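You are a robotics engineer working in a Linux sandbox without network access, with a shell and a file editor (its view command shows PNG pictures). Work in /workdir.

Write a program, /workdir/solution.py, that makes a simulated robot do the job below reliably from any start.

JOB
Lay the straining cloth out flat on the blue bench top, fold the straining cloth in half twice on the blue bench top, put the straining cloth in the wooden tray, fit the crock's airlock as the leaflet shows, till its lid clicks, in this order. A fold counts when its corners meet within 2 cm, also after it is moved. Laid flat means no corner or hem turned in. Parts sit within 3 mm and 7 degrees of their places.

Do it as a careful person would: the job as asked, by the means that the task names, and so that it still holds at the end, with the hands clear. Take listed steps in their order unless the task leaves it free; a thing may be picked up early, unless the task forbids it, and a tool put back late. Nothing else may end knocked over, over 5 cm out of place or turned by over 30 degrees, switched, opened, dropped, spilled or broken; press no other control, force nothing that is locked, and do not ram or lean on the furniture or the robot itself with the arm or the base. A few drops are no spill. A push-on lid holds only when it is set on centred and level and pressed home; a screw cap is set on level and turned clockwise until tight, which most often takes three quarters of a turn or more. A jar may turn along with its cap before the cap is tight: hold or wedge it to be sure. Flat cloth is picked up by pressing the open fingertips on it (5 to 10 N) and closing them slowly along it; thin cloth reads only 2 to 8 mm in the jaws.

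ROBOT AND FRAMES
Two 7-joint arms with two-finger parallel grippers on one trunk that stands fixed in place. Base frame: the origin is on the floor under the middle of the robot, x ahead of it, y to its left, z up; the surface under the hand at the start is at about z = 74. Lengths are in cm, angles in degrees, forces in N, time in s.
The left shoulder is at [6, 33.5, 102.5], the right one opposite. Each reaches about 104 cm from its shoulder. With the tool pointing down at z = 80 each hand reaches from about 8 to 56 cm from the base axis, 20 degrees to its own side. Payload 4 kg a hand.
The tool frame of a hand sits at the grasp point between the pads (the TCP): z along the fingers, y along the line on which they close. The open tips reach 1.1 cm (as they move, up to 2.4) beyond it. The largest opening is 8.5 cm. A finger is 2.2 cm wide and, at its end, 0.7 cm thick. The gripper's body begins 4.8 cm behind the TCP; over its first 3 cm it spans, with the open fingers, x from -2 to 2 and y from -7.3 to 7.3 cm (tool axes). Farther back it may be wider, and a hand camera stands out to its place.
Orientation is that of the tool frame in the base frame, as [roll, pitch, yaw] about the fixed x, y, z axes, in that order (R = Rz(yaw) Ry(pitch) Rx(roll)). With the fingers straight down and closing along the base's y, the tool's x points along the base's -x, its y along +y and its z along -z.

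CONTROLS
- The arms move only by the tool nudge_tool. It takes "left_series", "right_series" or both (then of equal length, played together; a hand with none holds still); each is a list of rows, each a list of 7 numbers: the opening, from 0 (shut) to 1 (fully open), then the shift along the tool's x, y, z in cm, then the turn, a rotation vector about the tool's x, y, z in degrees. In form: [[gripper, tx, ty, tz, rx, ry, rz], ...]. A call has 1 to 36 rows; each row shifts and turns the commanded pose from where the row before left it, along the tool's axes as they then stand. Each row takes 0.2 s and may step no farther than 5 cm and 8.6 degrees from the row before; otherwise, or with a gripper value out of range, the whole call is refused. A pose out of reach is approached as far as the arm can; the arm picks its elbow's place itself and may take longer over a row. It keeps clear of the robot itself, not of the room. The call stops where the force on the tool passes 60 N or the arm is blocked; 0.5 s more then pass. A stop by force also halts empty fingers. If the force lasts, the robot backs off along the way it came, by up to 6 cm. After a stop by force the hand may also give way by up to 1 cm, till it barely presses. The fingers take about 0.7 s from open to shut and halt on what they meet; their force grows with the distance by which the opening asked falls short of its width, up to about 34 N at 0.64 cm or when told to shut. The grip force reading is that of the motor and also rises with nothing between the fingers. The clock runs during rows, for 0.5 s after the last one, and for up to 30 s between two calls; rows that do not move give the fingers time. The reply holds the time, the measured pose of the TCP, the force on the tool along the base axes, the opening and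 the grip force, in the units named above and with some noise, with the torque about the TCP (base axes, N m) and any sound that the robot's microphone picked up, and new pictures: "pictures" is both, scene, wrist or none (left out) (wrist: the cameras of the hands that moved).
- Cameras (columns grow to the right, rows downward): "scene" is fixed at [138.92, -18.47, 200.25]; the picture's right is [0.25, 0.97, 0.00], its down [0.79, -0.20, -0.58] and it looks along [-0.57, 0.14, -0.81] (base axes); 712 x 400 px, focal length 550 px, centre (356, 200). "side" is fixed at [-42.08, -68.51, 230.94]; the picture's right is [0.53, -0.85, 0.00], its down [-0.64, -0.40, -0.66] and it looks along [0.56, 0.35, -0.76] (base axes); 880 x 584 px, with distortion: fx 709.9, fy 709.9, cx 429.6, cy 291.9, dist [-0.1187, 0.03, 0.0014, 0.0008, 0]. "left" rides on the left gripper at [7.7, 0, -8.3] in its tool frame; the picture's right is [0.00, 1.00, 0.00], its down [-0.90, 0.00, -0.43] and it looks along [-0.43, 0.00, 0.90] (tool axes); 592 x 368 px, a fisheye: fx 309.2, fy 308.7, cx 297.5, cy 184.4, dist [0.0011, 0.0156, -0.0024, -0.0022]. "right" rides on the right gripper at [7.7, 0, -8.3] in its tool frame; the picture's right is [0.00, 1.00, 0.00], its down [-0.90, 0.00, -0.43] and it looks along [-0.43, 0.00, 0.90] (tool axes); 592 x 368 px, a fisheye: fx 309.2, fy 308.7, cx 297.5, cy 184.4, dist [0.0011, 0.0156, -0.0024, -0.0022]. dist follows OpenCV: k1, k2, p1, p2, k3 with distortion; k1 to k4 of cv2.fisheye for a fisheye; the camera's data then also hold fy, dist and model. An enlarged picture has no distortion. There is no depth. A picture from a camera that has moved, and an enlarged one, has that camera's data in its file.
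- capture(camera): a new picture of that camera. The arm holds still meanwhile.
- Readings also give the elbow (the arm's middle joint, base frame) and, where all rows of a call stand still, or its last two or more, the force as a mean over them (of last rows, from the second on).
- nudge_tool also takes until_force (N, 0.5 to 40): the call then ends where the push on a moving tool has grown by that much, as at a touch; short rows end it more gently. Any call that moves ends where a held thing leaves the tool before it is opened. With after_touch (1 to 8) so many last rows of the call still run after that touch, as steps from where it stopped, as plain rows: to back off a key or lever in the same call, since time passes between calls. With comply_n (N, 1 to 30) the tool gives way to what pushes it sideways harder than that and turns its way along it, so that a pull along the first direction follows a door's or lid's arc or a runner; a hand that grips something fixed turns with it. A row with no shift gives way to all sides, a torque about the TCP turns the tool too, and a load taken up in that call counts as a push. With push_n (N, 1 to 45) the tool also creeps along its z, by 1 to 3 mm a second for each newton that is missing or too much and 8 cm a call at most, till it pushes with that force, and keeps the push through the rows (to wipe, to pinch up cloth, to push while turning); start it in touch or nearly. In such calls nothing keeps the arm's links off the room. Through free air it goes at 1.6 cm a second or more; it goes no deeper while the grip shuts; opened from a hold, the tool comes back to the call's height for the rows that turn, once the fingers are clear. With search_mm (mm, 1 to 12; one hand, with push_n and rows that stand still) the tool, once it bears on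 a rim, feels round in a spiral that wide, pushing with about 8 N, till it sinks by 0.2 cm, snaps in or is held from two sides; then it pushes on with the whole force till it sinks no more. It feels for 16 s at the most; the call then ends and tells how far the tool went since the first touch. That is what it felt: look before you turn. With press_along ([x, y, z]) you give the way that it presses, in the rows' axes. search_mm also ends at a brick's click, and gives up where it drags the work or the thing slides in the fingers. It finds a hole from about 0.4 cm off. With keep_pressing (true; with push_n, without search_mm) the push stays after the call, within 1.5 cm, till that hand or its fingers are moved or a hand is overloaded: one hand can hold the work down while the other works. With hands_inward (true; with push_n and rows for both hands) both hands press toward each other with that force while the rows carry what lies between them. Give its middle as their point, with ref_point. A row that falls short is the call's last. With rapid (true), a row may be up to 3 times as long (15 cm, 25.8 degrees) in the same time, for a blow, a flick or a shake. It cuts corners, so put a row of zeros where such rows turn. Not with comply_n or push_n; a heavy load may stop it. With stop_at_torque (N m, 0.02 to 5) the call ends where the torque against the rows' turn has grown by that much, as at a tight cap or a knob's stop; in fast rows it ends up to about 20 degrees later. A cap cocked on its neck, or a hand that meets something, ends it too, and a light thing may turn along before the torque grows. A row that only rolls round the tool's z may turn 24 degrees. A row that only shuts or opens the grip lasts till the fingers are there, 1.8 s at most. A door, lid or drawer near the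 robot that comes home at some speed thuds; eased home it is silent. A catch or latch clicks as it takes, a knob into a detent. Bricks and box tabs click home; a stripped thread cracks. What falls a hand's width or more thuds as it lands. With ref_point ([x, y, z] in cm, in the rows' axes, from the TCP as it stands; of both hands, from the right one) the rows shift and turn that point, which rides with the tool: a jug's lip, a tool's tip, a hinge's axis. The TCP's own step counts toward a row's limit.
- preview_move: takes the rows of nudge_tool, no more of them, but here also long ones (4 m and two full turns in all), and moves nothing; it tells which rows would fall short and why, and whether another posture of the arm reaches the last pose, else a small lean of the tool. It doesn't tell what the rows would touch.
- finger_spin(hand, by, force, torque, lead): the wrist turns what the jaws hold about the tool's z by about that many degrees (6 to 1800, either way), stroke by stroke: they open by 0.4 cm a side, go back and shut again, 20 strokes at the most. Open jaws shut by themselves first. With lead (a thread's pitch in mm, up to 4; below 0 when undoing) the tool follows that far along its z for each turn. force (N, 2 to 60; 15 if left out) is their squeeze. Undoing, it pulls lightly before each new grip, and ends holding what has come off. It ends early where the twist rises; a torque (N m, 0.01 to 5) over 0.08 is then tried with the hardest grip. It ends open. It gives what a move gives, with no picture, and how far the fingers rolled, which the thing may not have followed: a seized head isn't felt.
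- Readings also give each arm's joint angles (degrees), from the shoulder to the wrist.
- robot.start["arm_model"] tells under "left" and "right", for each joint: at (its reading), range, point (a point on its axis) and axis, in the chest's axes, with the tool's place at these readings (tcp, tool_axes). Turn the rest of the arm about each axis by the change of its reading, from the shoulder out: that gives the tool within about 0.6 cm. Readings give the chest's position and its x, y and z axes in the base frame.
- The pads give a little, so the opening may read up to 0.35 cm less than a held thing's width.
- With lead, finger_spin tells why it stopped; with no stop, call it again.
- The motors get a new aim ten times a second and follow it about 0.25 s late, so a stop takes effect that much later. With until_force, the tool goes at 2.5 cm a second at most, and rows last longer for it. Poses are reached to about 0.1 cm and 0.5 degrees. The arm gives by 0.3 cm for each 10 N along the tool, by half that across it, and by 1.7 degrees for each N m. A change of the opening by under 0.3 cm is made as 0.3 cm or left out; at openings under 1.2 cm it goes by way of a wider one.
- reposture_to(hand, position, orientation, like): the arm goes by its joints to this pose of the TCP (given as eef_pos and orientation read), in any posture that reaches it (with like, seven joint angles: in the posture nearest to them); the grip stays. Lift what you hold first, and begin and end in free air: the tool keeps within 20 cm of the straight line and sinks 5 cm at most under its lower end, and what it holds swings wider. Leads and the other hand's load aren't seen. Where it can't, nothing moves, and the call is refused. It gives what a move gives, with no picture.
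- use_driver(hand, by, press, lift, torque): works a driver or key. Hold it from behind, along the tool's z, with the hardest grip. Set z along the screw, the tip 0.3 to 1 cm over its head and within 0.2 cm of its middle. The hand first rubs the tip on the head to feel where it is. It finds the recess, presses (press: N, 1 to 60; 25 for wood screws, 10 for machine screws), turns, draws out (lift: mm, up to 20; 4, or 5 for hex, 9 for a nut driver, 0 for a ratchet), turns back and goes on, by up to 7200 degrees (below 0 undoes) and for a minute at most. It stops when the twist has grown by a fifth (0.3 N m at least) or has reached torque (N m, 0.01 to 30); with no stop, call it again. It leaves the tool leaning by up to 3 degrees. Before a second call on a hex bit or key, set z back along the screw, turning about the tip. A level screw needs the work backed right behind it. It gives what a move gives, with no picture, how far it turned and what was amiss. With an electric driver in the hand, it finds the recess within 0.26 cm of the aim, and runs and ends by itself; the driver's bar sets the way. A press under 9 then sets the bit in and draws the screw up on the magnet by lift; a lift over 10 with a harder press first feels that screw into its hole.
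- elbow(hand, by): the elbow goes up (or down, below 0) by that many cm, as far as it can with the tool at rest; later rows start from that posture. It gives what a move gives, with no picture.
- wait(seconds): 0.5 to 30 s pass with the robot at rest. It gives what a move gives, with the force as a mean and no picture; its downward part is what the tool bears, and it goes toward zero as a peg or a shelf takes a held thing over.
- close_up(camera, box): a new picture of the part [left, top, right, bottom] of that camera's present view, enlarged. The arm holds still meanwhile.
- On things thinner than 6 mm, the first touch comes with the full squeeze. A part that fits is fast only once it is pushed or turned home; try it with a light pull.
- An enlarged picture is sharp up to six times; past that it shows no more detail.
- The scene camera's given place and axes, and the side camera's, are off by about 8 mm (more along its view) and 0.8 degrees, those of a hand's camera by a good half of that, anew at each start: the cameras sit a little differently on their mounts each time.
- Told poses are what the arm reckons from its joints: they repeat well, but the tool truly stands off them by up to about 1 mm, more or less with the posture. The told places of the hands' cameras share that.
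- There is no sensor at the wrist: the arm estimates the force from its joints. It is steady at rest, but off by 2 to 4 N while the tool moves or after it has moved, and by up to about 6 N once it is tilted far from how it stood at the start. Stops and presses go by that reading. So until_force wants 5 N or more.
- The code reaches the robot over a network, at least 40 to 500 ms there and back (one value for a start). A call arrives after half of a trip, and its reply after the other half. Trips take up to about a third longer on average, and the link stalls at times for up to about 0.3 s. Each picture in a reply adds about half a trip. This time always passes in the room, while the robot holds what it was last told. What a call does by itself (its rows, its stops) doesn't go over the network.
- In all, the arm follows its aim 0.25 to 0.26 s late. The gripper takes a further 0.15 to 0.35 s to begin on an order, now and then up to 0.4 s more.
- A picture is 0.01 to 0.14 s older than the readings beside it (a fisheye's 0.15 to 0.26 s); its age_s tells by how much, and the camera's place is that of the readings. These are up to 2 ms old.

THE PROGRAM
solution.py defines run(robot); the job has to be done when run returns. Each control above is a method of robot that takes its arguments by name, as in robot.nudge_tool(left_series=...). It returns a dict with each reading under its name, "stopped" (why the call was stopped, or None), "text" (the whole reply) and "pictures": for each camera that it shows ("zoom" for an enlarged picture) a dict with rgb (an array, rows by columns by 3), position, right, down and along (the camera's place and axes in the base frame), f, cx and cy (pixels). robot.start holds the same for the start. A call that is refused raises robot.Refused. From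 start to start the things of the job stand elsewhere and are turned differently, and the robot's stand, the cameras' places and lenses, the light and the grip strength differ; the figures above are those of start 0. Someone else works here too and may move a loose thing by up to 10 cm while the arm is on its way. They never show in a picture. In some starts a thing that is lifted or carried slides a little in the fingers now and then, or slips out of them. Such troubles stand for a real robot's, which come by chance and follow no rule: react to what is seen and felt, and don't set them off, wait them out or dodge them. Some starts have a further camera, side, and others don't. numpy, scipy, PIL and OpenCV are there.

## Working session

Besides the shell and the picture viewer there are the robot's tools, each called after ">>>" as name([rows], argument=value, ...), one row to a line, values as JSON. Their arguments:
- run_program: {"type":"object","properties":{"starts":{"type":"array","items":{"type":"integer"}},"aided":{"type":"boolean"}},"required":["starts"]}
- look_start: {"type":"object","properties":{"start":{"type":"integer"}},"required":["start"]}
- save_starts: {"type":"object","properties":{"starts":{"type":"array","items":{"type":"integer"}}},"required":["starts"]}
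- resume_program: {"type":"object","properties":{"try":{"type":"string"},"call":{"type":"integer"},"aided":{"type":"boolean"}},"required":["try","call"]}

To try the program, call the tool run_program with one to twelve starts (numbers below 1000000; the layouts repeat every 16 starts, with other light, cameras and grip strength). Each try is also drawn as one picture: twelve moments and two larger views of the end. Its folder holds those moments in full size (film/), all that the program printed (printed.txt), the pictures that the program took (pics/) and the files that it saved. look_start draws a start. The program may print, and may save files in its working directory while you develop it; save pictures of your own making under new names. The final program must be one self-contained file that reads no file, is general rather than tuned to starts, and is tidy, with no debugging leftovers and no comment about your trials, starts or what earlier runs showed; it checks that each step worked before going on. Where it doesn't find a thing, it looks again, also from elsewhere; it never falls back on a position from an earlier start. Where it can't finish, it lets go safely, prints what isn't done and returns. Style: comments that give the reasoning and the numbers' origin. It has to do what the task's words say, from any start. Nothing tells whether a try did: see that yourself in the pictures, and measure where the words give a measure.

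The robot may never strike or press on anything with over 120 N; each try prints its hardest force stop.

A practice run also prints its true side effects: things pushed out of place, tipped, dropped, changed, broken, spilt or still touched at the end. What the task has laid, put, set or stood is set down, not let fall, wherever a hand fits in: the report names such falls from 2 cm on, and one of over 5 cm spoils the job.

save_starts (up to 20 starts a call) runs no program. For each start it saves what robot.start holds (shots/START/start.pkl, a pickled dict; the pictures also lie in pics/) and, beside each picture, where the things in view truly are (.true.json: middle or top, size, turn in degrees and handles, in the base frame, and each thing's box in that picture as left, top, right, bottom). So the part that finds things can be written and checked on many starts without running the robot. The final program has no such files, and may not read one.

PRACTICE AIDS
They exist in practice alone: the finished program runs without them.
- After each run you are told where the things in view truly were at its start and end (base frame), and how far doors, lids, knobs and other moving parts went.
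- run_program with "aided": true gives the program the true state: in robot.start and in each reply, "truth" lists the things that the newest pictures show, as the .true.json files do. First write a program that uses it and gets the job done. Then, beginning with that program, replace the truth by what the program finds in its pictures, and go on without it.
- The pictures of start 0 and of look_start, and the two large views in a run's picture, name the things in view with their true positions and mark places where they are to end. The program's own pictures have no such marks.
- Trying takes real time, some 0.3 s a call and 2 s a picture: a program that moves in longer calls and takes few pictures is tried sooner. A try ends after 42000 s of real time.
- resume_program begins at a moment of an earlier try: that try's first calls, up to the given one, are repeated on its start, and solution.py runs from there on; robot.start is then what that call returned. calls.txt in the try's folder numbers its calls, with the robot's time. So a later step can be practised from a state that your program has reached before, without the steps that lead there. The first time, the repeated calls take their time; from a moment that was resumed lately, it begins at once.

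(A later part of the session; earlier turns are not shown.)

>>> run_program(starts=[63,60,62,71,48,67,58,59,61,53,66,57], aided=true)

```text
start 63: the program ran to its end; ended at 921 s after 496 calls; force stops 1, the hardest at 62 N; side effects: airlock lid is still touched; picture: runs/029_start63/film.png
truly, at the start (base frame, cm): straining cloth middle [59.5, -7.4, 75.8], its own corners [[51.7, -1.5, 74.1], [48.5, -12.0, 76.1], [63.0, -19.4, 74.1], [71.8, 3.8, 74.1]], 31% lying open; blue bench top top [72.0, -4.9, 74.0], turned -90.0 degrees; wooden tray top [63.3, -39.1, 74.4], turned -110.0 degrees; cider crock middle [64.2, 12.6, 81.6], turned 69.0 degrees; green neck ring middle [48.0, 25.6, 74.5], turned 70.0 degrees; rubber bung middle [53.7, 34.9, 75.4], turned -172.0 degrees; airlock cup middle [48.0, 14.8, 77.5], turned 165.0 degrees; yellow float middle [50.6, 9.8, 76.0], turned -43.0 degrees; red airlock lid middle [63.3, 31.0, 75.1], turned 84.0 degrees; drilled block middle [45.5, 36.1, 75.5], turned -90.0 degrees; wooden tray middle [63.3, -39.1, 75.7], turned -110.0 degrees
truly, at the end (base frame, cm): straining cloth middle [56.5, -19.2, 74.6], its own corners [[66.5, -14.5, 74.7], [66.9, -15.1, 74.6], [67.2, -11.4, 74.4], [67.3, -11.4, 74.1]], 26% lying open; blue bench top top [72.0, -4.9, 74.0], turned -90.0 degrees; wooden tray top [63.3, -39.6, 74.5], turned -109.0 degrees; cider crock middle [64.2, 12.6, 81.6], turned 69.0 degrees; green neck ring middle [64.2, 12.6, 87.3], turned 26.0 degrees; rubber bung middle [64.3, 12.6, 89.0], turned -173.0 degrees; airlock cup middle [64.3, 12.5, 94.9], turned 165.0 degrees; yellow float middle [64.4, 12.5, 96.8], turned -43.0 degrees; red airlock lid middle [64.3,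 12.5, 98.3], turned 85.0 degrees; wooden tray middle [63.3, -39.7, 75.9], turned -109.0 degrees; drilled block middle [45.5, 36.1, 75.5], turned -90.0 degrees; airlock leaflet middle [93.7, 35.1, 87.3], turned -92.0 degrees

start 60: the program ran to its end; ended at 922 s after 431 calls; force stops 0; side effects: airlock lid is still touched; picture: runs/029_start60/film.png
truly, at the start (base frame, cm): straining cloth middle [65.4, -8.4, 76.0], its own corners [[58.0, -1.4, 74.1], [53.0, -10.4, 75.5], [65.7, -21.6, 74.1], [77.4, -1.4, 74.1]], 29% lying open; blue bench top top [77.0, -9.9, 74.0], turned -90.0 degrees; wooden tray top [73.8, -43.1, 74.4], turned -89.0 degrees; cider crock middle [72.3, 18.3, 81.6], turned -85.0 degrees; green neck ring middle [58.4, 27.7, 74.5], turned -6.0 degrees; rubber bung middle [59.2, 17.2, 75.4], turned 114.0 degrees; airlock cup middle [71.9, 37.9, 77.5], turned 16.0 degrees; yellow float middle [47.8, 37.1, 76.0], turned 102.0 degrees; red airlock lid middle [60.5, 44.2, 75.1], turned 139.0 degrees; drilled block middle [50.5, 31.1, 75.5], turned -90.0 degrees
truly, at the end (base frame, cm): straining cloth middle [65.6, -23.8, 76.0], its own corners [[55.7, -22.0, 76.8], [66.2, -24.3, 77.0], [59.6, -22.5, 74.1], [58.4, -17.1, 74.1]], 17% lying open; blue bench top top [77.0, -9.9, 74.0], turned -90.0 degrees; wooden tray top [74.0, -43.4, 74.4], turned -89.0 degrees; cider crock middle [72.3, 18.3, 81.6], turned -85.0 degrees; green neck ring middle [72.4, 18.3, 87.3], turned -6.0 degrees; rubber bung middle [72.3, 18.3, 89.0], turned 146.0 degrees; airlock cup middle [72.4, 18.4, 91.7], turned 16.0 degrees; yellow float middle [72.4, 18.4, 93.6], turned 164.0 degrees; red airlock lid middle [72.4, 18.3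, 96.4], turned 139.0 degrees; airlock leaflet middle [95.5, 28.1, 87.3], turned -75.0 degrees; drilled block middle [50.5, 31.1, 75.5], turned -90.0 degrees; wooden tray middle [74.0, -43.4, 75.7], turned -89.0 degrees

start 62: the program ran to its end; ended at 921 s after 418 calls; force stops 0; side effects: none; picture: runs/029_start62/film.png
truly, at the start (base frame, cm): straining cloth middle [58.0, -6.5, 76.0], its own corners [[55.2, 2.0, 74.1], [47.2, -4.5, 74.3], [54.9, -16.3, 74.1], [63.0, -7.9, 80.3]], 24% lying open; blue bench top top [77.0, -4.9, 74.0], turned -90.0 degrees; wooden tray top [70.7, -47.9, 74.4], turned -100.0 degrees; cider crock middle [68.7, 12.4, 81.6], turned 54.0 degrees; green neck ring middle [67.8, 36.2, 74.5], turned -94.0 degrees; rubber bung middle [49.9, 49.2, 75.4], turned -130.0 degrees; airlock cup middle [50.2, 23.8, 77.5], turned -27.0 degrees; yellow float middle [68.2, 42.7, 76.0], turned 22.0 degrees; red airlock lid middle [62.8, 27.1, 75.1], turned 17.0 degrees; drilled block middle [50.5, 36.1, 75.5], turned -90.0 degrees
truly, at the end (base frame, cm): straining cloth middle [64.5, -27.4, 76.1], its own corners [[67.8, -31.1, 74.1], [69.4, -25.3, 74.9], [60.4, -32.2, 74.1], [53.2, -27.5, 74.1]], 21% lying open; blue bench top top [77.0, -4.9, 74.0], turned -90.0 degrees; wooden tray top [71.5, -48.0, 74.4], turned -100.0 degrees; cider crock middle [68.7, 12.4, 81.6], turned 54.0 degrees; green neck ring middle [68.7, 12.4, 87.3], turned -123.0 degrees; rubber bung middle [68.8, 12.4, 89.0], turned -129.0 degrees; airlock cup middle [68.7, 12.4, 91.7], turned -30.0 degrees; yellow float middle [68.6, 12.4, 93.6], turned 22.0 degrees; red airlock lid middle [62.8, 27.1, 75.1], turned 17.0 degrees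; drilled block middle [50.5, 36.1, 75.5], turned -90.0 degrees; airlock leaflet middle [94.6, 30.4, 87.3], turned -89.0 degrees; wooden tray middle [71.5, -48.0, 75.8], turned -100.0 degrees

start 71: the program ran to its end; ended at 852 s after 426 calls; force stops 0; side effects: none; picture: runs/029_start71/film.png
truly, at the start (base frame, cm): straining cloth middle [58.1, 9.5, 76.1], its own corners [[50.3, 13.6, 74.1], [47.1, 5.1, 75.0], [62.4, -2.1, 74.1], [58.1, 13.5, 77.2]], 24% lying open; blue bench top top [77.0, 5.1, 74.0], turned -90.0 degrees; wooden tray top [70.4, -31.6, 74.4], turned -63.0 degrees; cider crock middle [70.5, 38.8, 81.6], turned -137.0 degrees; green neck ring middle [56.1, 38.1, 74.5], turned 173.0 degrees; rubber bung middle [54.9, 57.5, 75.4], turned 16.0 degrees; airlock cup middle [55.3, 25.8, 75.7], turned -164.0 degrees; yellow float middle [57.1, 21.6, 76.0], turned 119.0 degrees; red airlock lid middle [67.2, 55.2, 75.1], turned -23.0 degrees; wooden tray middle [70.4, -31.6, 75.7], turned -63.0 degrees
truly, at the end (base frame, cm): straining cloth middle [70.6, -31.1, 74.8], its own corners [[73.2, -19.7, 75.3], [72.3, -19.4, 74.9], [73.3, -18.8, 74.7], [73.2, -18.4, 74.5]], 27% lying open; blue bench top top [77.0, 5.1, 74.0], turned -90.0 degrees; wooden tray top [70.6, -31.7, 74.4], turned -63.0 degrees; cider crock middle [70.5, 38.8, 81.6], turned -137.0 degrees; green neck ring middle [70.5, 38.8, 87.3], turned -157.0 degrees; rubber bung middle [70.5, 38.8, 89.0], turned 21.0 degrees; airlock cup middle [70.5, 38.8, 91.7], turned 28.0 degrees; yellow float middle [70.5, 38.7, 93.6], turned 120.0 degrees; red airlock lid middle [70.5, 38.8, 95.1], turned -30.0 degrees; drilled block middle [50.5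, 46.1, 75.5], turned -90.0 degrees; wooden tray middle [70.6, -31.7, 75.7], turned -63.0 degrees

start 48: the program ran to its end; ended at 906 s after 474 calls; force stops 0; side effects: none; picture: runs/029_start48/film.png
truly, at the start (base frame, cm): straining cloth middle [51.3, -13.0, 76.1], its own corners [[45.2, -5.8, 74.1], [41.4, -16.4, 74.7], [50.7, -24.7, 74.1], [53.1, -5.4, 75.2]], 23% lying open; blue bench top top [72.0, -9.9, 74.0], turned -90.0 degrees; wooden tray top [65.2, -36.8, 74.4], turned -82.0 degrees; cider crock middle [62.9, 17.5, 81.6], turned -142.0 degrees; green neck ring middle [42.8, 41.2, 74.5], turned -165.0 degrees; rubber bung middle [54.8, 31.9, 75.4], turned 72.0 degrees; airlock cup middle [47.1, 22.2, 77.5], turned 139.0 degrees; yellow float middle [61.8, 4.2, 76.0], turned -25.0 degrees; red airlock lid middle [57.8, 41.7, 75.1], turned 44.0 degrees; drilled block middle [45.5, 31.1, 75.5], turned -90.0 degrees
truly, at the end (base frame, cm): straining cloth middle [50.4, -24.1, 74.9], its own corners [[41.3, -46.7, 74.2], [51.1, -28.6, 74.9], [71.5, -12.0, 74.6], [38.2, -8.2, 74.5]], 57% lying open; blue bench top top [72.0, -9.9, 74.0], turned -90.0 degrees; wooden tray top [65.8, -36.2, 74.4], turned -82.0 degrees; cider crock middle [62.9, 17.5, 81.6], turned -142.0 degrees; green neck ring middle [63.0, 17.5, 87.3], turned -105.0 degrees; rubber bung middle [63.0, 17.5, 89.0], turned 71.0 degrees; airlock cup middle [63.0, 17.4, 91.7], turned 149.0 degrees; yellow float middle [63.0, 17.4, 93.6], turned -43.0 degrees; red airlock lid middle [63.0, 17.4, 95.1], turned 43.0 degrees; drilled block middle [45.5, 31.1, 75.5], turned -90.0 degrees; wooden tray middle [65.8, -36.2, 75.7], turned -82.0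 degrees; airlock leaflet middle [87.3, 25.0, 87.3], turned -105.0 degrees

start 67: the program ran to its end; ended at 861 s after 409 calls; force stops 0; side effects: none; picture: runs/029_start67/film.png
truly, at the start (base frame, cm): straining cloth middle [57.8, -1.9, 76.2], its own corners [[50.2, 4.1, 74.1], [47.2, -5.3, 76.2], [59.1, -11.5, 74.1], [57.9, 4.8, 76.3]], 23% lying open; blue bench top top [72.0, -4.9, 74.0], turned -90.0 degrees; wooden tray top [62.3, -39.1, 74.4], turned -114.0 degrees; cider crock middle [71.4, 21.3, 81.6], turned -75.0 degrees; green neck ring middle [47.1, 11.1, 74.5], turned 108.0 degrees; rubber bung middle [60.1, 36.0, 75.4], turned -54.0 degrees; airlock cup middle [64.5, 46.6, 77.5], turned 21.0 degrees; yellow float middle [51.4, 26.3, 76.0], turned -74.0 degrees; red airlock lid middle [53.3, 46.1, 75.1], turned -59.0 degrees; drilled block middle [45.5, 36.1, 75.5], turned -90.0 degrees
truly, at the end (base frame, cm): straining cloth middle [63.1, -39.3, 74.8], its own corners [[75.0, -35.0, 74.7], [74.3, -34.9, 75.0], [74.2, -35.0, 75.1], [75.4, -35.1, 74.5]], 27% lying open; blue bench top top [72.0, -4.9, 74.0], turned -90.0 degrees; wooden tray top [62.3, -39.4, 74.4], turned -114.0 degrees; cider crock middle [71.4, 21.3, 81.6], turned -75.0 degrees; green neck ring middle [71.3, 21.3, 87.3], turned 104.0 degrees; rubber bung middle [71.4, 21.3, 89.0], turned -55.0 degrees; airlock cup middle [71.3, 21.3, 91.7], turned 20.0 degrees; yellow float middle [71.3, 21.3, 93.6], turned -79.0 degrees; red airlock lid middle [71.3, 21.3, 95.1], turned -60.0 degrees; drilled block middle [45.5, 36.1, 75.5], turned -90.0 degrees; wooden tray middle [62.3, -39.4, 75.7], turned -114.0 degrees

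start 58: the program ran to its end; ended at 755 s after 390 calls; force stops 0; side effects: none; picture: runs/029_start58/film.png
truly, at the start (base frame, cm): straining cloth middle [57.2, 2.3, 76.0], its own corners [[51.5, 8.9, 74.1], [46.3, 0.5, 74.7], [57.9, -9.1, 74.1], [69.0, 9.3, 74.1]], 25% lying open; blue bench top top [72.0, 0.1, 74.0], turned -90.0 degrees; wooden tray top [69.7, -39.5, 74.4], turned -66.0 degrees; cider crock middle [72.6, 26.9, 81.6], turned -67.0 degrees; green neck ring middle [42.8, 49.8, 74.5], turned -159.0 degrees; rubber bung middle [57.8, 42.0, 75.4], turned -81.0 degrees; airlock cup middle [43.1, 27.0, 77.5], turned -169.0 degrees; yellow float middle [69.7, 48.0, 76.0], turned 98.0 degrees; red airlock lid middle [59.3, 29.2, 75.1], turned -7.0 degrees; drilled block middle [45.5, 41.1, 75.5], turned -90.0 degrees
truly, at the end (base frame, cm): straining cloth middle [69.9, -40.2, 74.9], its own corners [[74.4, -29.5, 75.4], [74.4, -27.4, 74.5], [72.8, -29.6, 75.0], [73.1, -29.6, 74.9]], 28% lying open; blue bench top top [72.0, 0.1, 74.0], turned -90.0 degrees; wooden tray top [70.4, -39.8, 74.4], turned -65.0 degrees; cider crock middle [72.6, 26.9, 81.6], turned -67.0 degrees; green neck ring middle [72.6, 26.8, 87.3], turned -129.0 degrees; rubber bung middle [72.6, 26.9, 89.0], turned -80.0 degrees; airlock cup middle [72.7, 26.9, 91.7], turned 163.0 degrees; yellow float middle [72.8, 26.8, 93.6], turned 96.0 degrees; red airlock lid middle [72.7, 26.9, 95.1], turned -30.0 degrees; drilled block middle [45.5, 41.1, 75.5], turned -90.0 degrees; wooden tray middle [70.4, -39.8, 75.7], turned -65.0 degrees

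start 59: the program ran to its end; ended at 841 s after 388 calls; force stops 0; side effects: none; picture: runs/029_start59/film.png
truly, at the start (base frame, cm): straining cloth middle [50.9, -17.3, 76.0], its own corners [[44.8, -9.6, 74.1], [40.7, -20.8, 75.3], [51.9, -28.4, 74.1], [67.4, -10.0, 74.1]], 28% lying open; blue bench top top [67.0, -14.9, 74.0], turned -90.0 degrees; wooden tray top [53.0, -43.3, 74.4], turned -102.0 degrees; cider crock middle [69.7, 7.4, 81.6], turned -26.0 degrees; green neck ring middle [46.3, 34.5, 74.5], turned 172.0 degrees; rubber bung middle [57.3, 34.2, 75.4], turned -58.0 degrees; airlock cup middle [49.8, -0.1, 77.5], turned 157.0 degrees; yellow float middle [57.2, 24.3, 76.0], turned 123.0 degrees; red airlock lid middle [49.4, 8.1, 75.1], turned 70.0 degrees; drilled block middle [40.5, 26.1, 75.5], turned -90.0 degrees; wooden tray middle [53.0, -43.3, 75.7], turned -102.0 degrees; airlock leaflet middle [89.9, 25.1, 87.3], turned -90.0 degrees
truly, at the end (base frame, cm): straining cloth middle [53.0, -44.6, 74.8], its own corners [[62.9, -36.6, 74.7], [62.7, -36.3, 74.5], [62.4, -37.6, 75.1], [62.4, -37.3, 74.9]], 26% lying open; blue bench top top [67.0, -14.9, 74.0], turned -90.0 degrees; wooden tray top [53.0, -43.7, 74.4], turned -101.0 degrees; cider crock middle [69.7, 7.3, 81.6], turned -26.0 degrees; green neck ring middle [69.7, 7.3, 87.3], turned 112.0 degrees; rubber bung middle [69.8, 7.3, 89.0], turned -58.0 degrees; airlock cup middle [69.8, 7.3, 91.7], turned 156.0 degrees; yellow float middle [69.7, 7.2, 93.6], turned 126.0 degrees; red airlock lid middle [69.8, 7.3, 95.1], turned 66.0 degrees; drilled block middle [40.5, 26.1, 75.5], turned -90.0 degrees; wooden tray middle [53.0, -43.7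, 75.7], turned -101.0 degrees; airlock leaflet middle [89.9, 25.1, 87.3], turned -90.0 degrees

start 61: the program ran to its end; ended at 922 s after 441 calls; force stops 0; side effects: airlock bell is still touched; picture: runs/029_start61/film.png
truly, at the start (base frame, cm): straining cloth middle [49.6, -8.1, 76.0], its own corners [[42.3, -3.0, 74.1], [39.2, -12.9, 74.6], [50.9, -17.3, 74.1], [59.8, -2.0, 74.1]], 26% lying open; blue bench top top [67.0, -4.9, 74.0], turned -90.0 degrees; wooden tray top [62.3, -40.5, 74.4], turned -105.0 degrees; cider crock middle [67.6, 15.7, 81.6], turned -119.0 degrees; green neck ring middle [52.9, 8.3, 74.5], turned -54.0 degrees; rubber bung middle [36.0, 28.5, 75.4], turned -149.0 degrees; airlock cup middle [57.7, 29.1, 77.5], turned -47.0 degrees; yellow float middle [58.7, 52.3, 76.0], turned -109.0 degrees; red airlock lid middle [49.8, 30.2, 75.1], turned 48.0 degrees; drilled block middle [40.5, 36.1, 75.5], turned -90.0 degrees; airlock leaflet middle [87.6, 29.4, 87.3], turned -93.0 degrees
truly, at the end (base frame, cm): straining cloth middle [60.6, -20.1, 75.3], its own corners [[66.6, -23.5, 74.1], [73.5, -18.1, 75.0], [52.4, -7.3, 75.4], [40.4, -20.7, 74.1]], 35% lying open; blue bench top top [67.0, -4.9, 74.0], turned -90.0 degrees; wooden tray top [62.9, -40.5, 74.4], turned -104.0 degrees; cider crock middle [67.6, 15.7, 81.6], turned -119.0 degrees; green neck ring middle [67.6, 15.7, 87.3], turned -58.0 degrees; rubber bung middle [67.7, 15.7, 89.0], turned 144.0 degrees; airlock cup middle [67.6, 15.7, 91.7], turned -47.0 degrees; yellow float middle [41.5, -5.0, 102.4], turned -88.0 degrees; red airlock lid middle [49.8, 30.2, 75.1], turned 48.0 degrees; wooden tray middle [62.9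, -40.5, 75.7], turned -104.0 degrees

start 53: the program ran to its end; ended at 639 s after 381 calls; force stops 0; side effects: none; picture: runs/029_start53/film.png
truly, at the start (base frame, cm): straining cloth middle [53.7, -0.9, 75.8], its own corners [[45.0, 3.2, 74.1], [43.0, -6.2, 76.1], [56.5, -12.4, 74.1], [65.0, 12.3, 74.1]], 32% lying open; blue bench top top [72.0, 0.1, 74.0], turned -90.0 degrees; wooden tray top [58.2, -33.1, 74.4], turned -102.0 degrees; cider crock middle [69.9, 44.1, 81.6], turned 91.0 degrees; green neck ring middle [49.8, 29.3, 74.5], turned 175.0 degrees; rubber bung middle [58.3, 52.3, 75.4], turned 16.0 degrees; airlock cup middle [66.3, 14.3, 77.5], turned 80.0 degrees; yellow float middle [69.4, 24.7, 76.0], turned 39.0 degrees; red airlock lid middle [52.3, 22.2, 75.1], turned -99.0 degrees; drilled block middle [45.5, 41.1, 75.5], turned -90.0 degrees; wooden tray middle [58.2, -33.1, 75.7], turned -102.0 degrees
truly, at the end (base frame, cm): straining cloth middle [59.2, -34.2, 74.8], its own corners [[68.1, -27.2, 74.5], [70.9, -28.2, 74.7], [71.1, -27.6, 74.5], [67.3, -27.1, 74.6]], 28% lying open; blue bench top top [72.0, 0.1, 74.0], turned -90.0 degrees; wooden tray top [58.4, -33.3, 74.4], turned -102.0 degrees; cider crock middle [69.9, 44.1, 81.6], turned 91.0 degrees; green neck ring middle [69.9, 44.1, 87.3], turned -140.0 degrees; rubber bung middle [69.9, 44.1, 89.0], turned 16.0 degrees; airlock cup middle [70.0, 44.1, 91.7], turned 83.0 degrees; yellow float middle [69.9, 44.1, 93.6], turned 42.0 degrees; red airlock lid middle [70.0, 44.1, 95.1], turned -93.0 degrees; drilled block middle [45.5, 41.1, 75.5], turned -90.0 degrees; wooden tray middle [58.4, -33.3, 75.7], turned -102.0 degrees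; airlock leaflet middle [90.2, 30.6, 87.3], turned -96.0 degrees

start 66: the program ran to its end; ended at 664 s after 362 calls; force stops 0; side effects: none; picture: runs/029_start66/film.png
truly, at the start (base frame, cm): straining cloth middle [54.4, -10.2, 76.0], its own corners [[45.7, -6.3, 74.1], [44.2, -15.3, 77.3], [58.0, -20.3, 74.1], [63.6, 2.7, 74.1]], 29% lying open; blue bench top top [72.0, -4.9, 74.0], turned -90.0 degrees; wooden tray top [60.4, -44.0, 74.4], turned -63.0 degrees; cider crock middle [74.3, 15.8, 81.6], turned 157.0 degrees; green neck ring middle [55.9, 20.1, 74.5], turned 99.0 degrees; rubber bung middle [60.6, 29.5, 75.4], turned -63.0 degrees; airlock cup middle [50.2, 14.8, 75.7], turned 83.0 degrees; yellow float middle [64.0, 35.2, 76.0], turned 131.0 degrees; red airlock lid middle [62.7, 42.4, 75.1], turned -14.0 degrees; drilled block middle [45.5, 36.1, 75.5], turned -90.0 degrees
truly, at the end (base frame, cm): straining cloth middle [62.9, -41.7, 74.9], its own corners [[68.3, -30.6, 74.7], [67.8, -31.3, 75.1], [67.3, -31.0, 75.0], [68.3, -30.7, 74.9]], 26% lying open; blue bench top top [72.0, -4.9, 74.0], turned -90.0 degrees; wooden tray top [60.7, -44.2, 74.4], turned -62.0 degrees; cider crock middle [74.3, 15.8, 81.6], turned 157.0 degrees; green neck ring middle [74.4, 15.7, 87.3], turned 39.0 degrees; rubber bung middle [74.4, 15.7, 89.0], turned -60.0 degrees; airlock cup middle [74.4, 15.7, 91.7], turned 74.0 degrees; yellow float middle [74.4, 15.7, 93.6], turned 142.0 degrees; red airlock lid middle [74.4, 15.7, 95.1], turned -15.0 degrees; drilled block middle [45.5, 36.1, 75.5], turned -90.0 degrees; wooden tray middle [60.7, -44.2, 75.7], turned -62.0 degrees

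start 57: the program ran to its end; ended at 644 s after 384 calls; force stops 0; side effects: none; picture: runs/029_start57/film.png
truly, at the start (base frame, cm): straining cloth middle [62.7, -8.9, 75.9], its own corners [[54.6, -5.9, 74.1], [53.5, -15.1, 75.2], [69.6, -15.1, 74.1], [62.3, -5.8, 77.5]], 25% lying open; blue bench top top [72.0, -9.9, 74.0], turned -90.0 degrees; wooden tray top [64.2, -51.4, 74.4], turned -71.0 degrees; cider crock middle [73.4, 18.1, 81.6], turned 141.0 degrees; green neck ring middle [61.3, 39.7, 74.5], turned -101.0 degrees; rubber bung middle [56.4, 29.4, 75.4], turned -124.0 degrees; airlock cup middle [72.1, 35.0, 77.5], turned -158.0 degrees; yellow float middle [40.8, 22.2, 76.0], turned 87.0 degrees; red airlock lid middle [60.4, 19.6, 75.1], turned -32.0 degrees; drilled block middle [45.5, 31.1, 75.5], turned -90.0 degrees; wooden tray middle [64.2, -51.4, 75.7], turned -71.0 degrees
truly, at the end (base frame, cm): straining cloth middle [66.7, -50.7, 75.0], its own corners [[71.3, -40.3, 74.9], [71.3, -40.6, 75.1], [71.0, -40.6, 75.3], [72.4, -40.2, 74.5]], 25% lying open; blue bench top top [72.0, -9.9, 74.0], turned -90.0 degrees; wooden tray top [64.6, -51.9, 74.4], turned -71.0 degrees; cider crock middle [73.4, 18.1, 81.6], turned 141.0 degrees; green neck ring middle [73.5, 18.1, 87.3], turned -100.0 degrees; rubber bung middle [73.5, 18.1, 89.0], turned -122.0 degrees; airlock cup middle [73.4, 18.1, 91.7], turned -154.0 degrees; yellow float middle [73.4, 18.0, 93.6], turned 42.0 degrees; red airlock lid middle [73.4, 18.1, 95.1], turned -60.0 degrees; drilled block middle [45.5, 31.1, 75.5], turned -90.0 degrees; wooden tray middle [64.6, -51.9, 75.7], turned -71.0 degrees
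```

```bash
cd /workdir; cp solution.py solution_029.py; rm -rf src_029; cp -r src src_029; for s in 63 60 62 71 48 67 58 59 61 53 66 57; do echo "== $s"; grep -nE "^(Laying|Starting|The |Stopped|CLOTH|CRASH|END|MISSES|Done|Time)|Trouble|REFUSED" runs/029_start$s/log.txt | cut -c1-170; grep -E "^FRONT" runs/029_start$s/log.txt | tail -1 | sed -E 's/.*\) \[/[/' | cut -c1-200; done
```

```text
== 63
257:Starting over with the cloth: a move was stopped: stopped in row 4 (left hand): the force on the tool passed its limit at 62 N (th
725:MISSES [0.5  0.47 0.68 0.36] [0.43 0.48]
847:CLOTH FAILED Traceback (most recent call last):
867:TimeoutError: cloth cap
869:CLOTH END 795.9 {'fit the bung', 'fold it twice', 'fit the lid', 'fit the cup', 'fit the ring', 'put it in the tray', 'fit the float'} {'name': 'straining cloth', 'ce
1047:CRASH Traceback (most recent call last):
1074:TimeoutError: cap
1076:END 920.7
['near', 'left', 'faces', 'right', 'faces', 'right']
== 60
352:MISSES [0.56 0.74 0.5  0.54] [0.29 0.32]
461:MISSES [2.6  1.89] [0.9]
462:Starting over with the cloth: the corners of the fold do not meet
545:Laying the cloth flat: a hand does not hold the cloth
635:Laying the cloth flat: a move was stopped: out of reach
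651:Laying the cloth flat: a move was stopped: out of reach
671:Laying the cloth flat: a move was stopped: out of reach
734:CLOTH FAILED Traceback (most recent call last):
749:TimeoutError: cloth cap
751:CLOTH END 784.2 {'fit the float', 'fit the bung', 'fit the cup', 'fit the ring', 'fit the lid', 'lay the cloth flat', 'fold it twice', 'put it in the tray'} {'name': 
922:CRASH Traceback (most recent call last):
944:TimeoutError: cap
946:END 921.6
FRONT None ['hem', 'hem', None, None, 'hem', 'hem', 'hem']
== 62
372:MISSES [0.75 0.22 0.33 0.45] [0.42 0.23]
485:MISSES [ 2.4  -0.04] [0.46]
486:Starting over with the cloth: the corners of the fold do not meet
673:Laying the cloth flat: a hand does not hold the cloth
710:CLOTH FAILED Traceback (most recent call last):
725:TimeoutError: cloth cap
727:CLOTH END 783.9 {'fit the float', 'fit the ring', 'fold it twice', 'fit the bung', 'fit the cup', 'fit the lid', 'put it in the tray', 'lay the cloth flat'} {'name': 
886:CRASH Traceback (most recent call last):
910:TimeoutError: cap
912:END 921.2
FRONT None ['hem', 'hem', 'hem', 'lift']
== 71
352:MISSES [0.72 0.48 0.65 0.36] [0.35 0.61]
457:MISSES [0.13 0.95] [0.12]
601:CLOTH END 629.0 {'fit the ring', 'fit the bung', 'fit the lid', 'fit the cup', 'fit the float'} {'name': 'straining cloth', 'centre': [70.6, -31.1, 74.8], 'corners': 
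870:Done.
873:END 851.9
['hem', 'faces', 'right']
== 48
375:MISSES [0.57 0.57 0.43 0.43] [0.15 0.12]
444:Starting over with the cloth: a move was stopped: stopped in row 5 (left hand): the held thing left the tool; the commanded pose i
494:Laying the cloth flat: a move was stopped: stopped in row 1 (right hand): the held thing left the tool; the commanded pose 
778:CLOTH FAILED Traceback (most recent call last):
793:TimeoutError: cloth cap
795:CLOTH END 765.1 {'fit the ring', 'fit the bung', 'put it in the tray', 'fit the cup', 'fit the lid', 'fold it twice', 'lay the cloth flat', 'fit the float'} {'name': 
1001:Done.
1004:END 905.6
['hem', 'hem', 'hem', 'faces', 'left']
== 67
393:MISSES [0.56 0.97 0.18 1.22] [0.09 0.16]
494:MISSES [0.34 0.96] [0.51]
646:CLOTH END 695.3 {'fit the float', 'fit the ring', 'fit the bung', 'fit the cup', 'fit the lid'} {'name': 'straining cloth', 'centre': [63.1, -39.3, 74.8], 'corners': 
838:Done.
841:END 861.3
['hem', 'left', 'faces', 'right', 'faces']
== 58
348:MISSES [0.19 0.6  0.86 0.6 ] [0.25 0.24]
457:MISSES [ 1.56 -0.07] [1.04]
601:CLOTH END 602.4 {'fit the lid', 'fit the bung', 'fit the ring', 'fit the cup', 'fit the float'} {'name': 'straining cloth', 'centre': [69.9, -40.2, 74.9], 'corners': 
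795:Done.
798:END 755.0
['hem', 'faces', 'left']
== 59
336:MISSES [0.78 0.15 0.49 0.74] [0.44 0.23]
443:MISSES [0.13 1.22] [0.15]
595:CLOTH END 660.4 {'fit the bung', 'fit the float', 'fit the cup', 'fit the ring', 'fit the lid'} {'name': 'straining cloth', 'centre': [53.0, -44.6, 74.8], 'corners': 
791:Done.
794:END 840.5
['hem', 'faces', 'left']
== 61
338:MISSES [0.61 1.14 0.93 0.2 ] [1.21 1.88]
445:Starting over with the cloth: the cloth has lost its shape
555:Laying the cloth flat: a move was stopped: stopped in row 1 (right hand): the arm was blocked; the commanded pose is now th
574:Laying the cloth flat: a move was stopped: out of reach
714:Laying the cloth flat: a move was stopped: stopped in row 15 (right hand): the arm was blocked (hand on the other arm); the
745:CLOTH FAILED Traceback (most recent call last):
760:TimeoutError: cloth cap
762:CLOTH END 771.3 {'fit the lid', 'fit the ring', 'fold it twice', 'put it in the tray', 'fit the bung', 'fit the cup', 'fit the float', 'lay the cloth flat'} {'name': 
936:CRASH Traceback (most recent call last):
971:TimeoutError: cap
973:END 921.8
FRONT None ['hem', 'hem', 'hem', 'lift', 'hem', 'hem', 'hem']
== 53
331:MISSES [0.2  0.82 0.71 0.95] [0.67 0.44]
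436:MISSES [0.21 0.22] [0.5]
588:CLOTH END 509.3 {'fit the float', 'fit the bung', 'fit the ring', 'fit the lid', 'fit the cup'} {'name': 'straining cloth', 'centre': [59.2, -34.2, 74.8], 'corners': 
776:Done.
779:END 638.6
['hem']
== 66
234:MISSES [-0.1   1.19  0.31  0.6 ] [0.21 0.5 ]
339:MISSES [0.25 0.81] [0.42]
495:CLOTH END 469.8 {'fit the bung', 'fit the ring', 'fit the float', 'fit the lid', 'fit the cup'} {'name': 'straining cloth', 'centre': [62.9, -41.7, 74.9], 'corners': 
733:Done.
736:END 664.2
['hem']
== 57
311:MISSES [0.48 0.99 0.19 0.8 ] [0.27 0.17]
420:MISSES [0.17 0.29] [0.33]
576:CLOTH END 504.6 {'fit the bung', 'fit the float', 'fit the lid', 'fit the ring', 'fit the cup'} {'name': 'straining cloth', 'centre': [66.7, -50.7, 75.0], 'corners': 
781:Done.
784:END 644.0
['hem', 'faces']
```

```bash
cd /workdir; cat lg.sh cm.py t36.py t39.py t34.py t28.py
```

```text
#!/bin/bash
# usage: lg.sh RUN START  -> non-move lines + brief moves
grep -v -E '^  #[0-9]+ (capture|close_up)' runs/$1_start$2/log.txt | awk '/^  #/{ if ($0 ~ /stopped|REFUSED|short/) print substr($0,1,60) " ... " substr($0, index($0,"stopped"), 160); else {w=$3; split(w,a,"<"); k=a[1] "<" a[2]; if (k!=last) printf "%s %s %s\n", $1,$2,w; last=k}; next} {print substr($0,1,230)}'
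import sys,glob,cv2,numpy as np
# cm.py run starts... : one row of cloth looks per start
run=sys.argv[1]; rows=[]; W=int(sys.argv[2]); n=1200//W
for s in sys.argv[3:]:
    fs=sorted(glob.glob('runs/%s_start%s/c*.jpg'%(run,s))); ims=[]
    for f in fs:
        im=cv2.resize(cv2.imread(f),(W,W),interpolation=cv2.INTER_AREA); cv2.putText(im,'%s:%s'%(s,f[-7:-4]),(2,12),0,0.45,(0,0,255),1); ims.append(im)
    while len(ims)%n: ims.append(np.zeros((W,W,3),np.uint8))
    rows+=[np.hstack(ims[k:k+n]) for k in range(0,len(ims),n)]
cv2.imwrite('v/cm.png',np.vstack(rows))
import sys,re,glob,ast,numpy as np
rows=[]
for f in sorted(sum((glob.glob('runs/%s_*/log.txt'%r) for r in sys.argv[1:]),[])):
    L=open(f).read().split('\n'); before=None; cur=None; w=''; lastmove=''
    for l in L:
        if l.startswith('  #') and ' t' in l and '| l p' in l and '| r p' in l: lastmove=l
        if l.startswith('PEEK taut'):
            ps=[np.array(ast.literal_eval(x)) for x in re.findall(r'[lr] p(\[.*?\])',lastmove)]; gs=re.findall(r' g([\d.]+)/',lastmove)
            cur=(before,round(abs(ps[0][1]-ps[1][1]),1),gs)
        if l.startswith('SEEN open'):
            o=float(l.split()[2])
            if cur: rows.append((cur[1],cur[2],cur[0],o,f[5:-8])); cur=None
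            before=o
for r in sorted(rows): print(*r)
# both fold-1 pairs through all stages: (lower layer - upper layer at fold 2's grip)
import re,sys,ast,numpy as np
from scipy.spatial.distance import pdist
def tr(l):
    m=re.search(r'TRUE (\[\[.*?\]\])',l); return np.array(ast.literal_eval(m.group(1))) if m else None
run=sys.argv[1]
for s in sys.argv[2:]:
    L=open('runs/%s_start%s/log.txt'%(run,s)).read().split('\n'); print('==',s); w=''; rows=[]; top=None
    for l in L:
        if l.startswith('  #'): w=l
        C=tr(l)
        if C is None or not l.startswith(('PEEK','WRIST')): continue
        tag=l.split()[1]; d=np.sort(pdist(C))
        if tag=='free' and '<fold' in w and d[-1]>8: rows=[]; top=None
        if top is None and tag=='faced' and 'face_pass' not in w and d[0]<4 and d[-1]>8:
            o=np.argsort(C[:,0]); top=np.r_[o[2:][np.argsort(C[o[2:],2])],o[:2][np.argsort(C[o[:2],2])]]
        rows.append((w.split()[0],l[0],tag,C))
    if top is None: continue
    print(' | '.join('%s %s'%(t,'%.1f,%.1f,%.1f'%tuple(C[top[2]]-C[top[3]])) for n,k,t,C in rows if t not in('half','pinned','arch4') and not(k=='W' and t=='faced')))
# stages of the 4 corners, relative to their mean; order: as own_corners
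import re,sys,ast,numpy as np
from scipy.spatial.distance import pdist
np.set_printoptions(precision=1,suppress=True,linewidth=250,sign=' ',floatmode='fixed')
def tr(l):
    m=re.search(r'TRUE (\[\[.*?\]\])',l); return np.array(ast.literal_eval(m.group(1))) if m else None
def f(C): return ' '.join('(%4.1f %4.1f %3.1f)'%tuple(c) for c in C)
run=sys.argv[1]
for s in sys.argv[2:]:
    L=open('runs/%s_start%s/log.txt'%(run,s)).read().split('\n'); print('==',s); w=''; top=None; prev=None
    for i,l in enumerate(L):
        if l.startswith('  #'): w=l
        if l.startswith('FAR left'): far=np.array(re.search(r'\[(.*?)\]',l).group(1).split(),float)
        if l.startswith('MISSES') and top is not None: print('      ',l)
        C=tr(l)
        if C is None: continue
        tag=l.split()[1] if l.startswith(('PEEK','WRIST')) else l.split()[0]
        d=np.sort(pdist(C))
        if tag=='faced' and 'face_pass' not in w and d[0]<4 and d[-1]>8 and l.startswith('PEEK'):
            o=np.argsort(C[:,0]); top=np.r_[o[2:][np.argsort(C[o[2:],2])],o[:2][np.argsort(C[o[:2],2])]]
        if top is None: continue
        D=C[top]-(0,0,74)
        if d[-1]<8 and tag in('free','slid','faced','OBLIQUE','hung','patted','down','half','SEEN') and not l.startswith('WRIST'):
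            m=D.mean(0)*(1,1,0)
            if tag=='free' and 'fold' in w: m=D[:2].mean(0)*(1,1,0); ex='far err %s'%(far-m[:2])
            else: ex=''
            print('%5s %-7s max %.1f'%(w.split()[0],tag,d[-1]),f(D-m),m[:2],ex)
# t28.py RUN cols W start:n[:kind] ...  -> montage of recorded pictures (true corners marked)
from dv import *
run,cols,W=sys.argv[1],int(sys.argv[2]),int(sys.argv[3]); ims=[];labs=[]
for a in sys.argv[4:]:
    s,n,*o=a.split(':'); s,n=int(s),int(n); n=min(m for m in range(n,n+30) if os.path.exists('runs/%s_start%d/rec%03d.pkl'%(run,s,m))); r=rec(run,s,n); k,d=next(iter(r['pictures'].items())); im=np.ascontiguousarray(d['rgb'][...,::-1])
    t=r['truth'].get('straining cloth')
    if o and o[0]=='p':
        pic=pic_of(run,s,r,'right'); R=float(o[1]) if len(o)>1 else 22; P=Plan(pic,t['centre'],R,TOP+0.4,W/2/R); im=P.rgb.copy()
        for c in t['own_corners']:
            q=pic.on_level(np.array(c),TOP+0.4); cv2.circle(im,tuple(((q-P.origin)*W/2/R).astype(int)[::-1].tolist()),2,(0,255,0),-1)
        im=show(im)
    f=W/max(im.shape[:2]); ims.append(cv2.resize(im,None,fx=f,fy=f,interpolation=cv2.INTER_AREA if f<1 else cv2.INTER_CUBIC)); labs.append('%d:%d %s'%(s,n,r['where'][:28]))
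mont(ims,cols,'v/a.png',1.0,labs)
```

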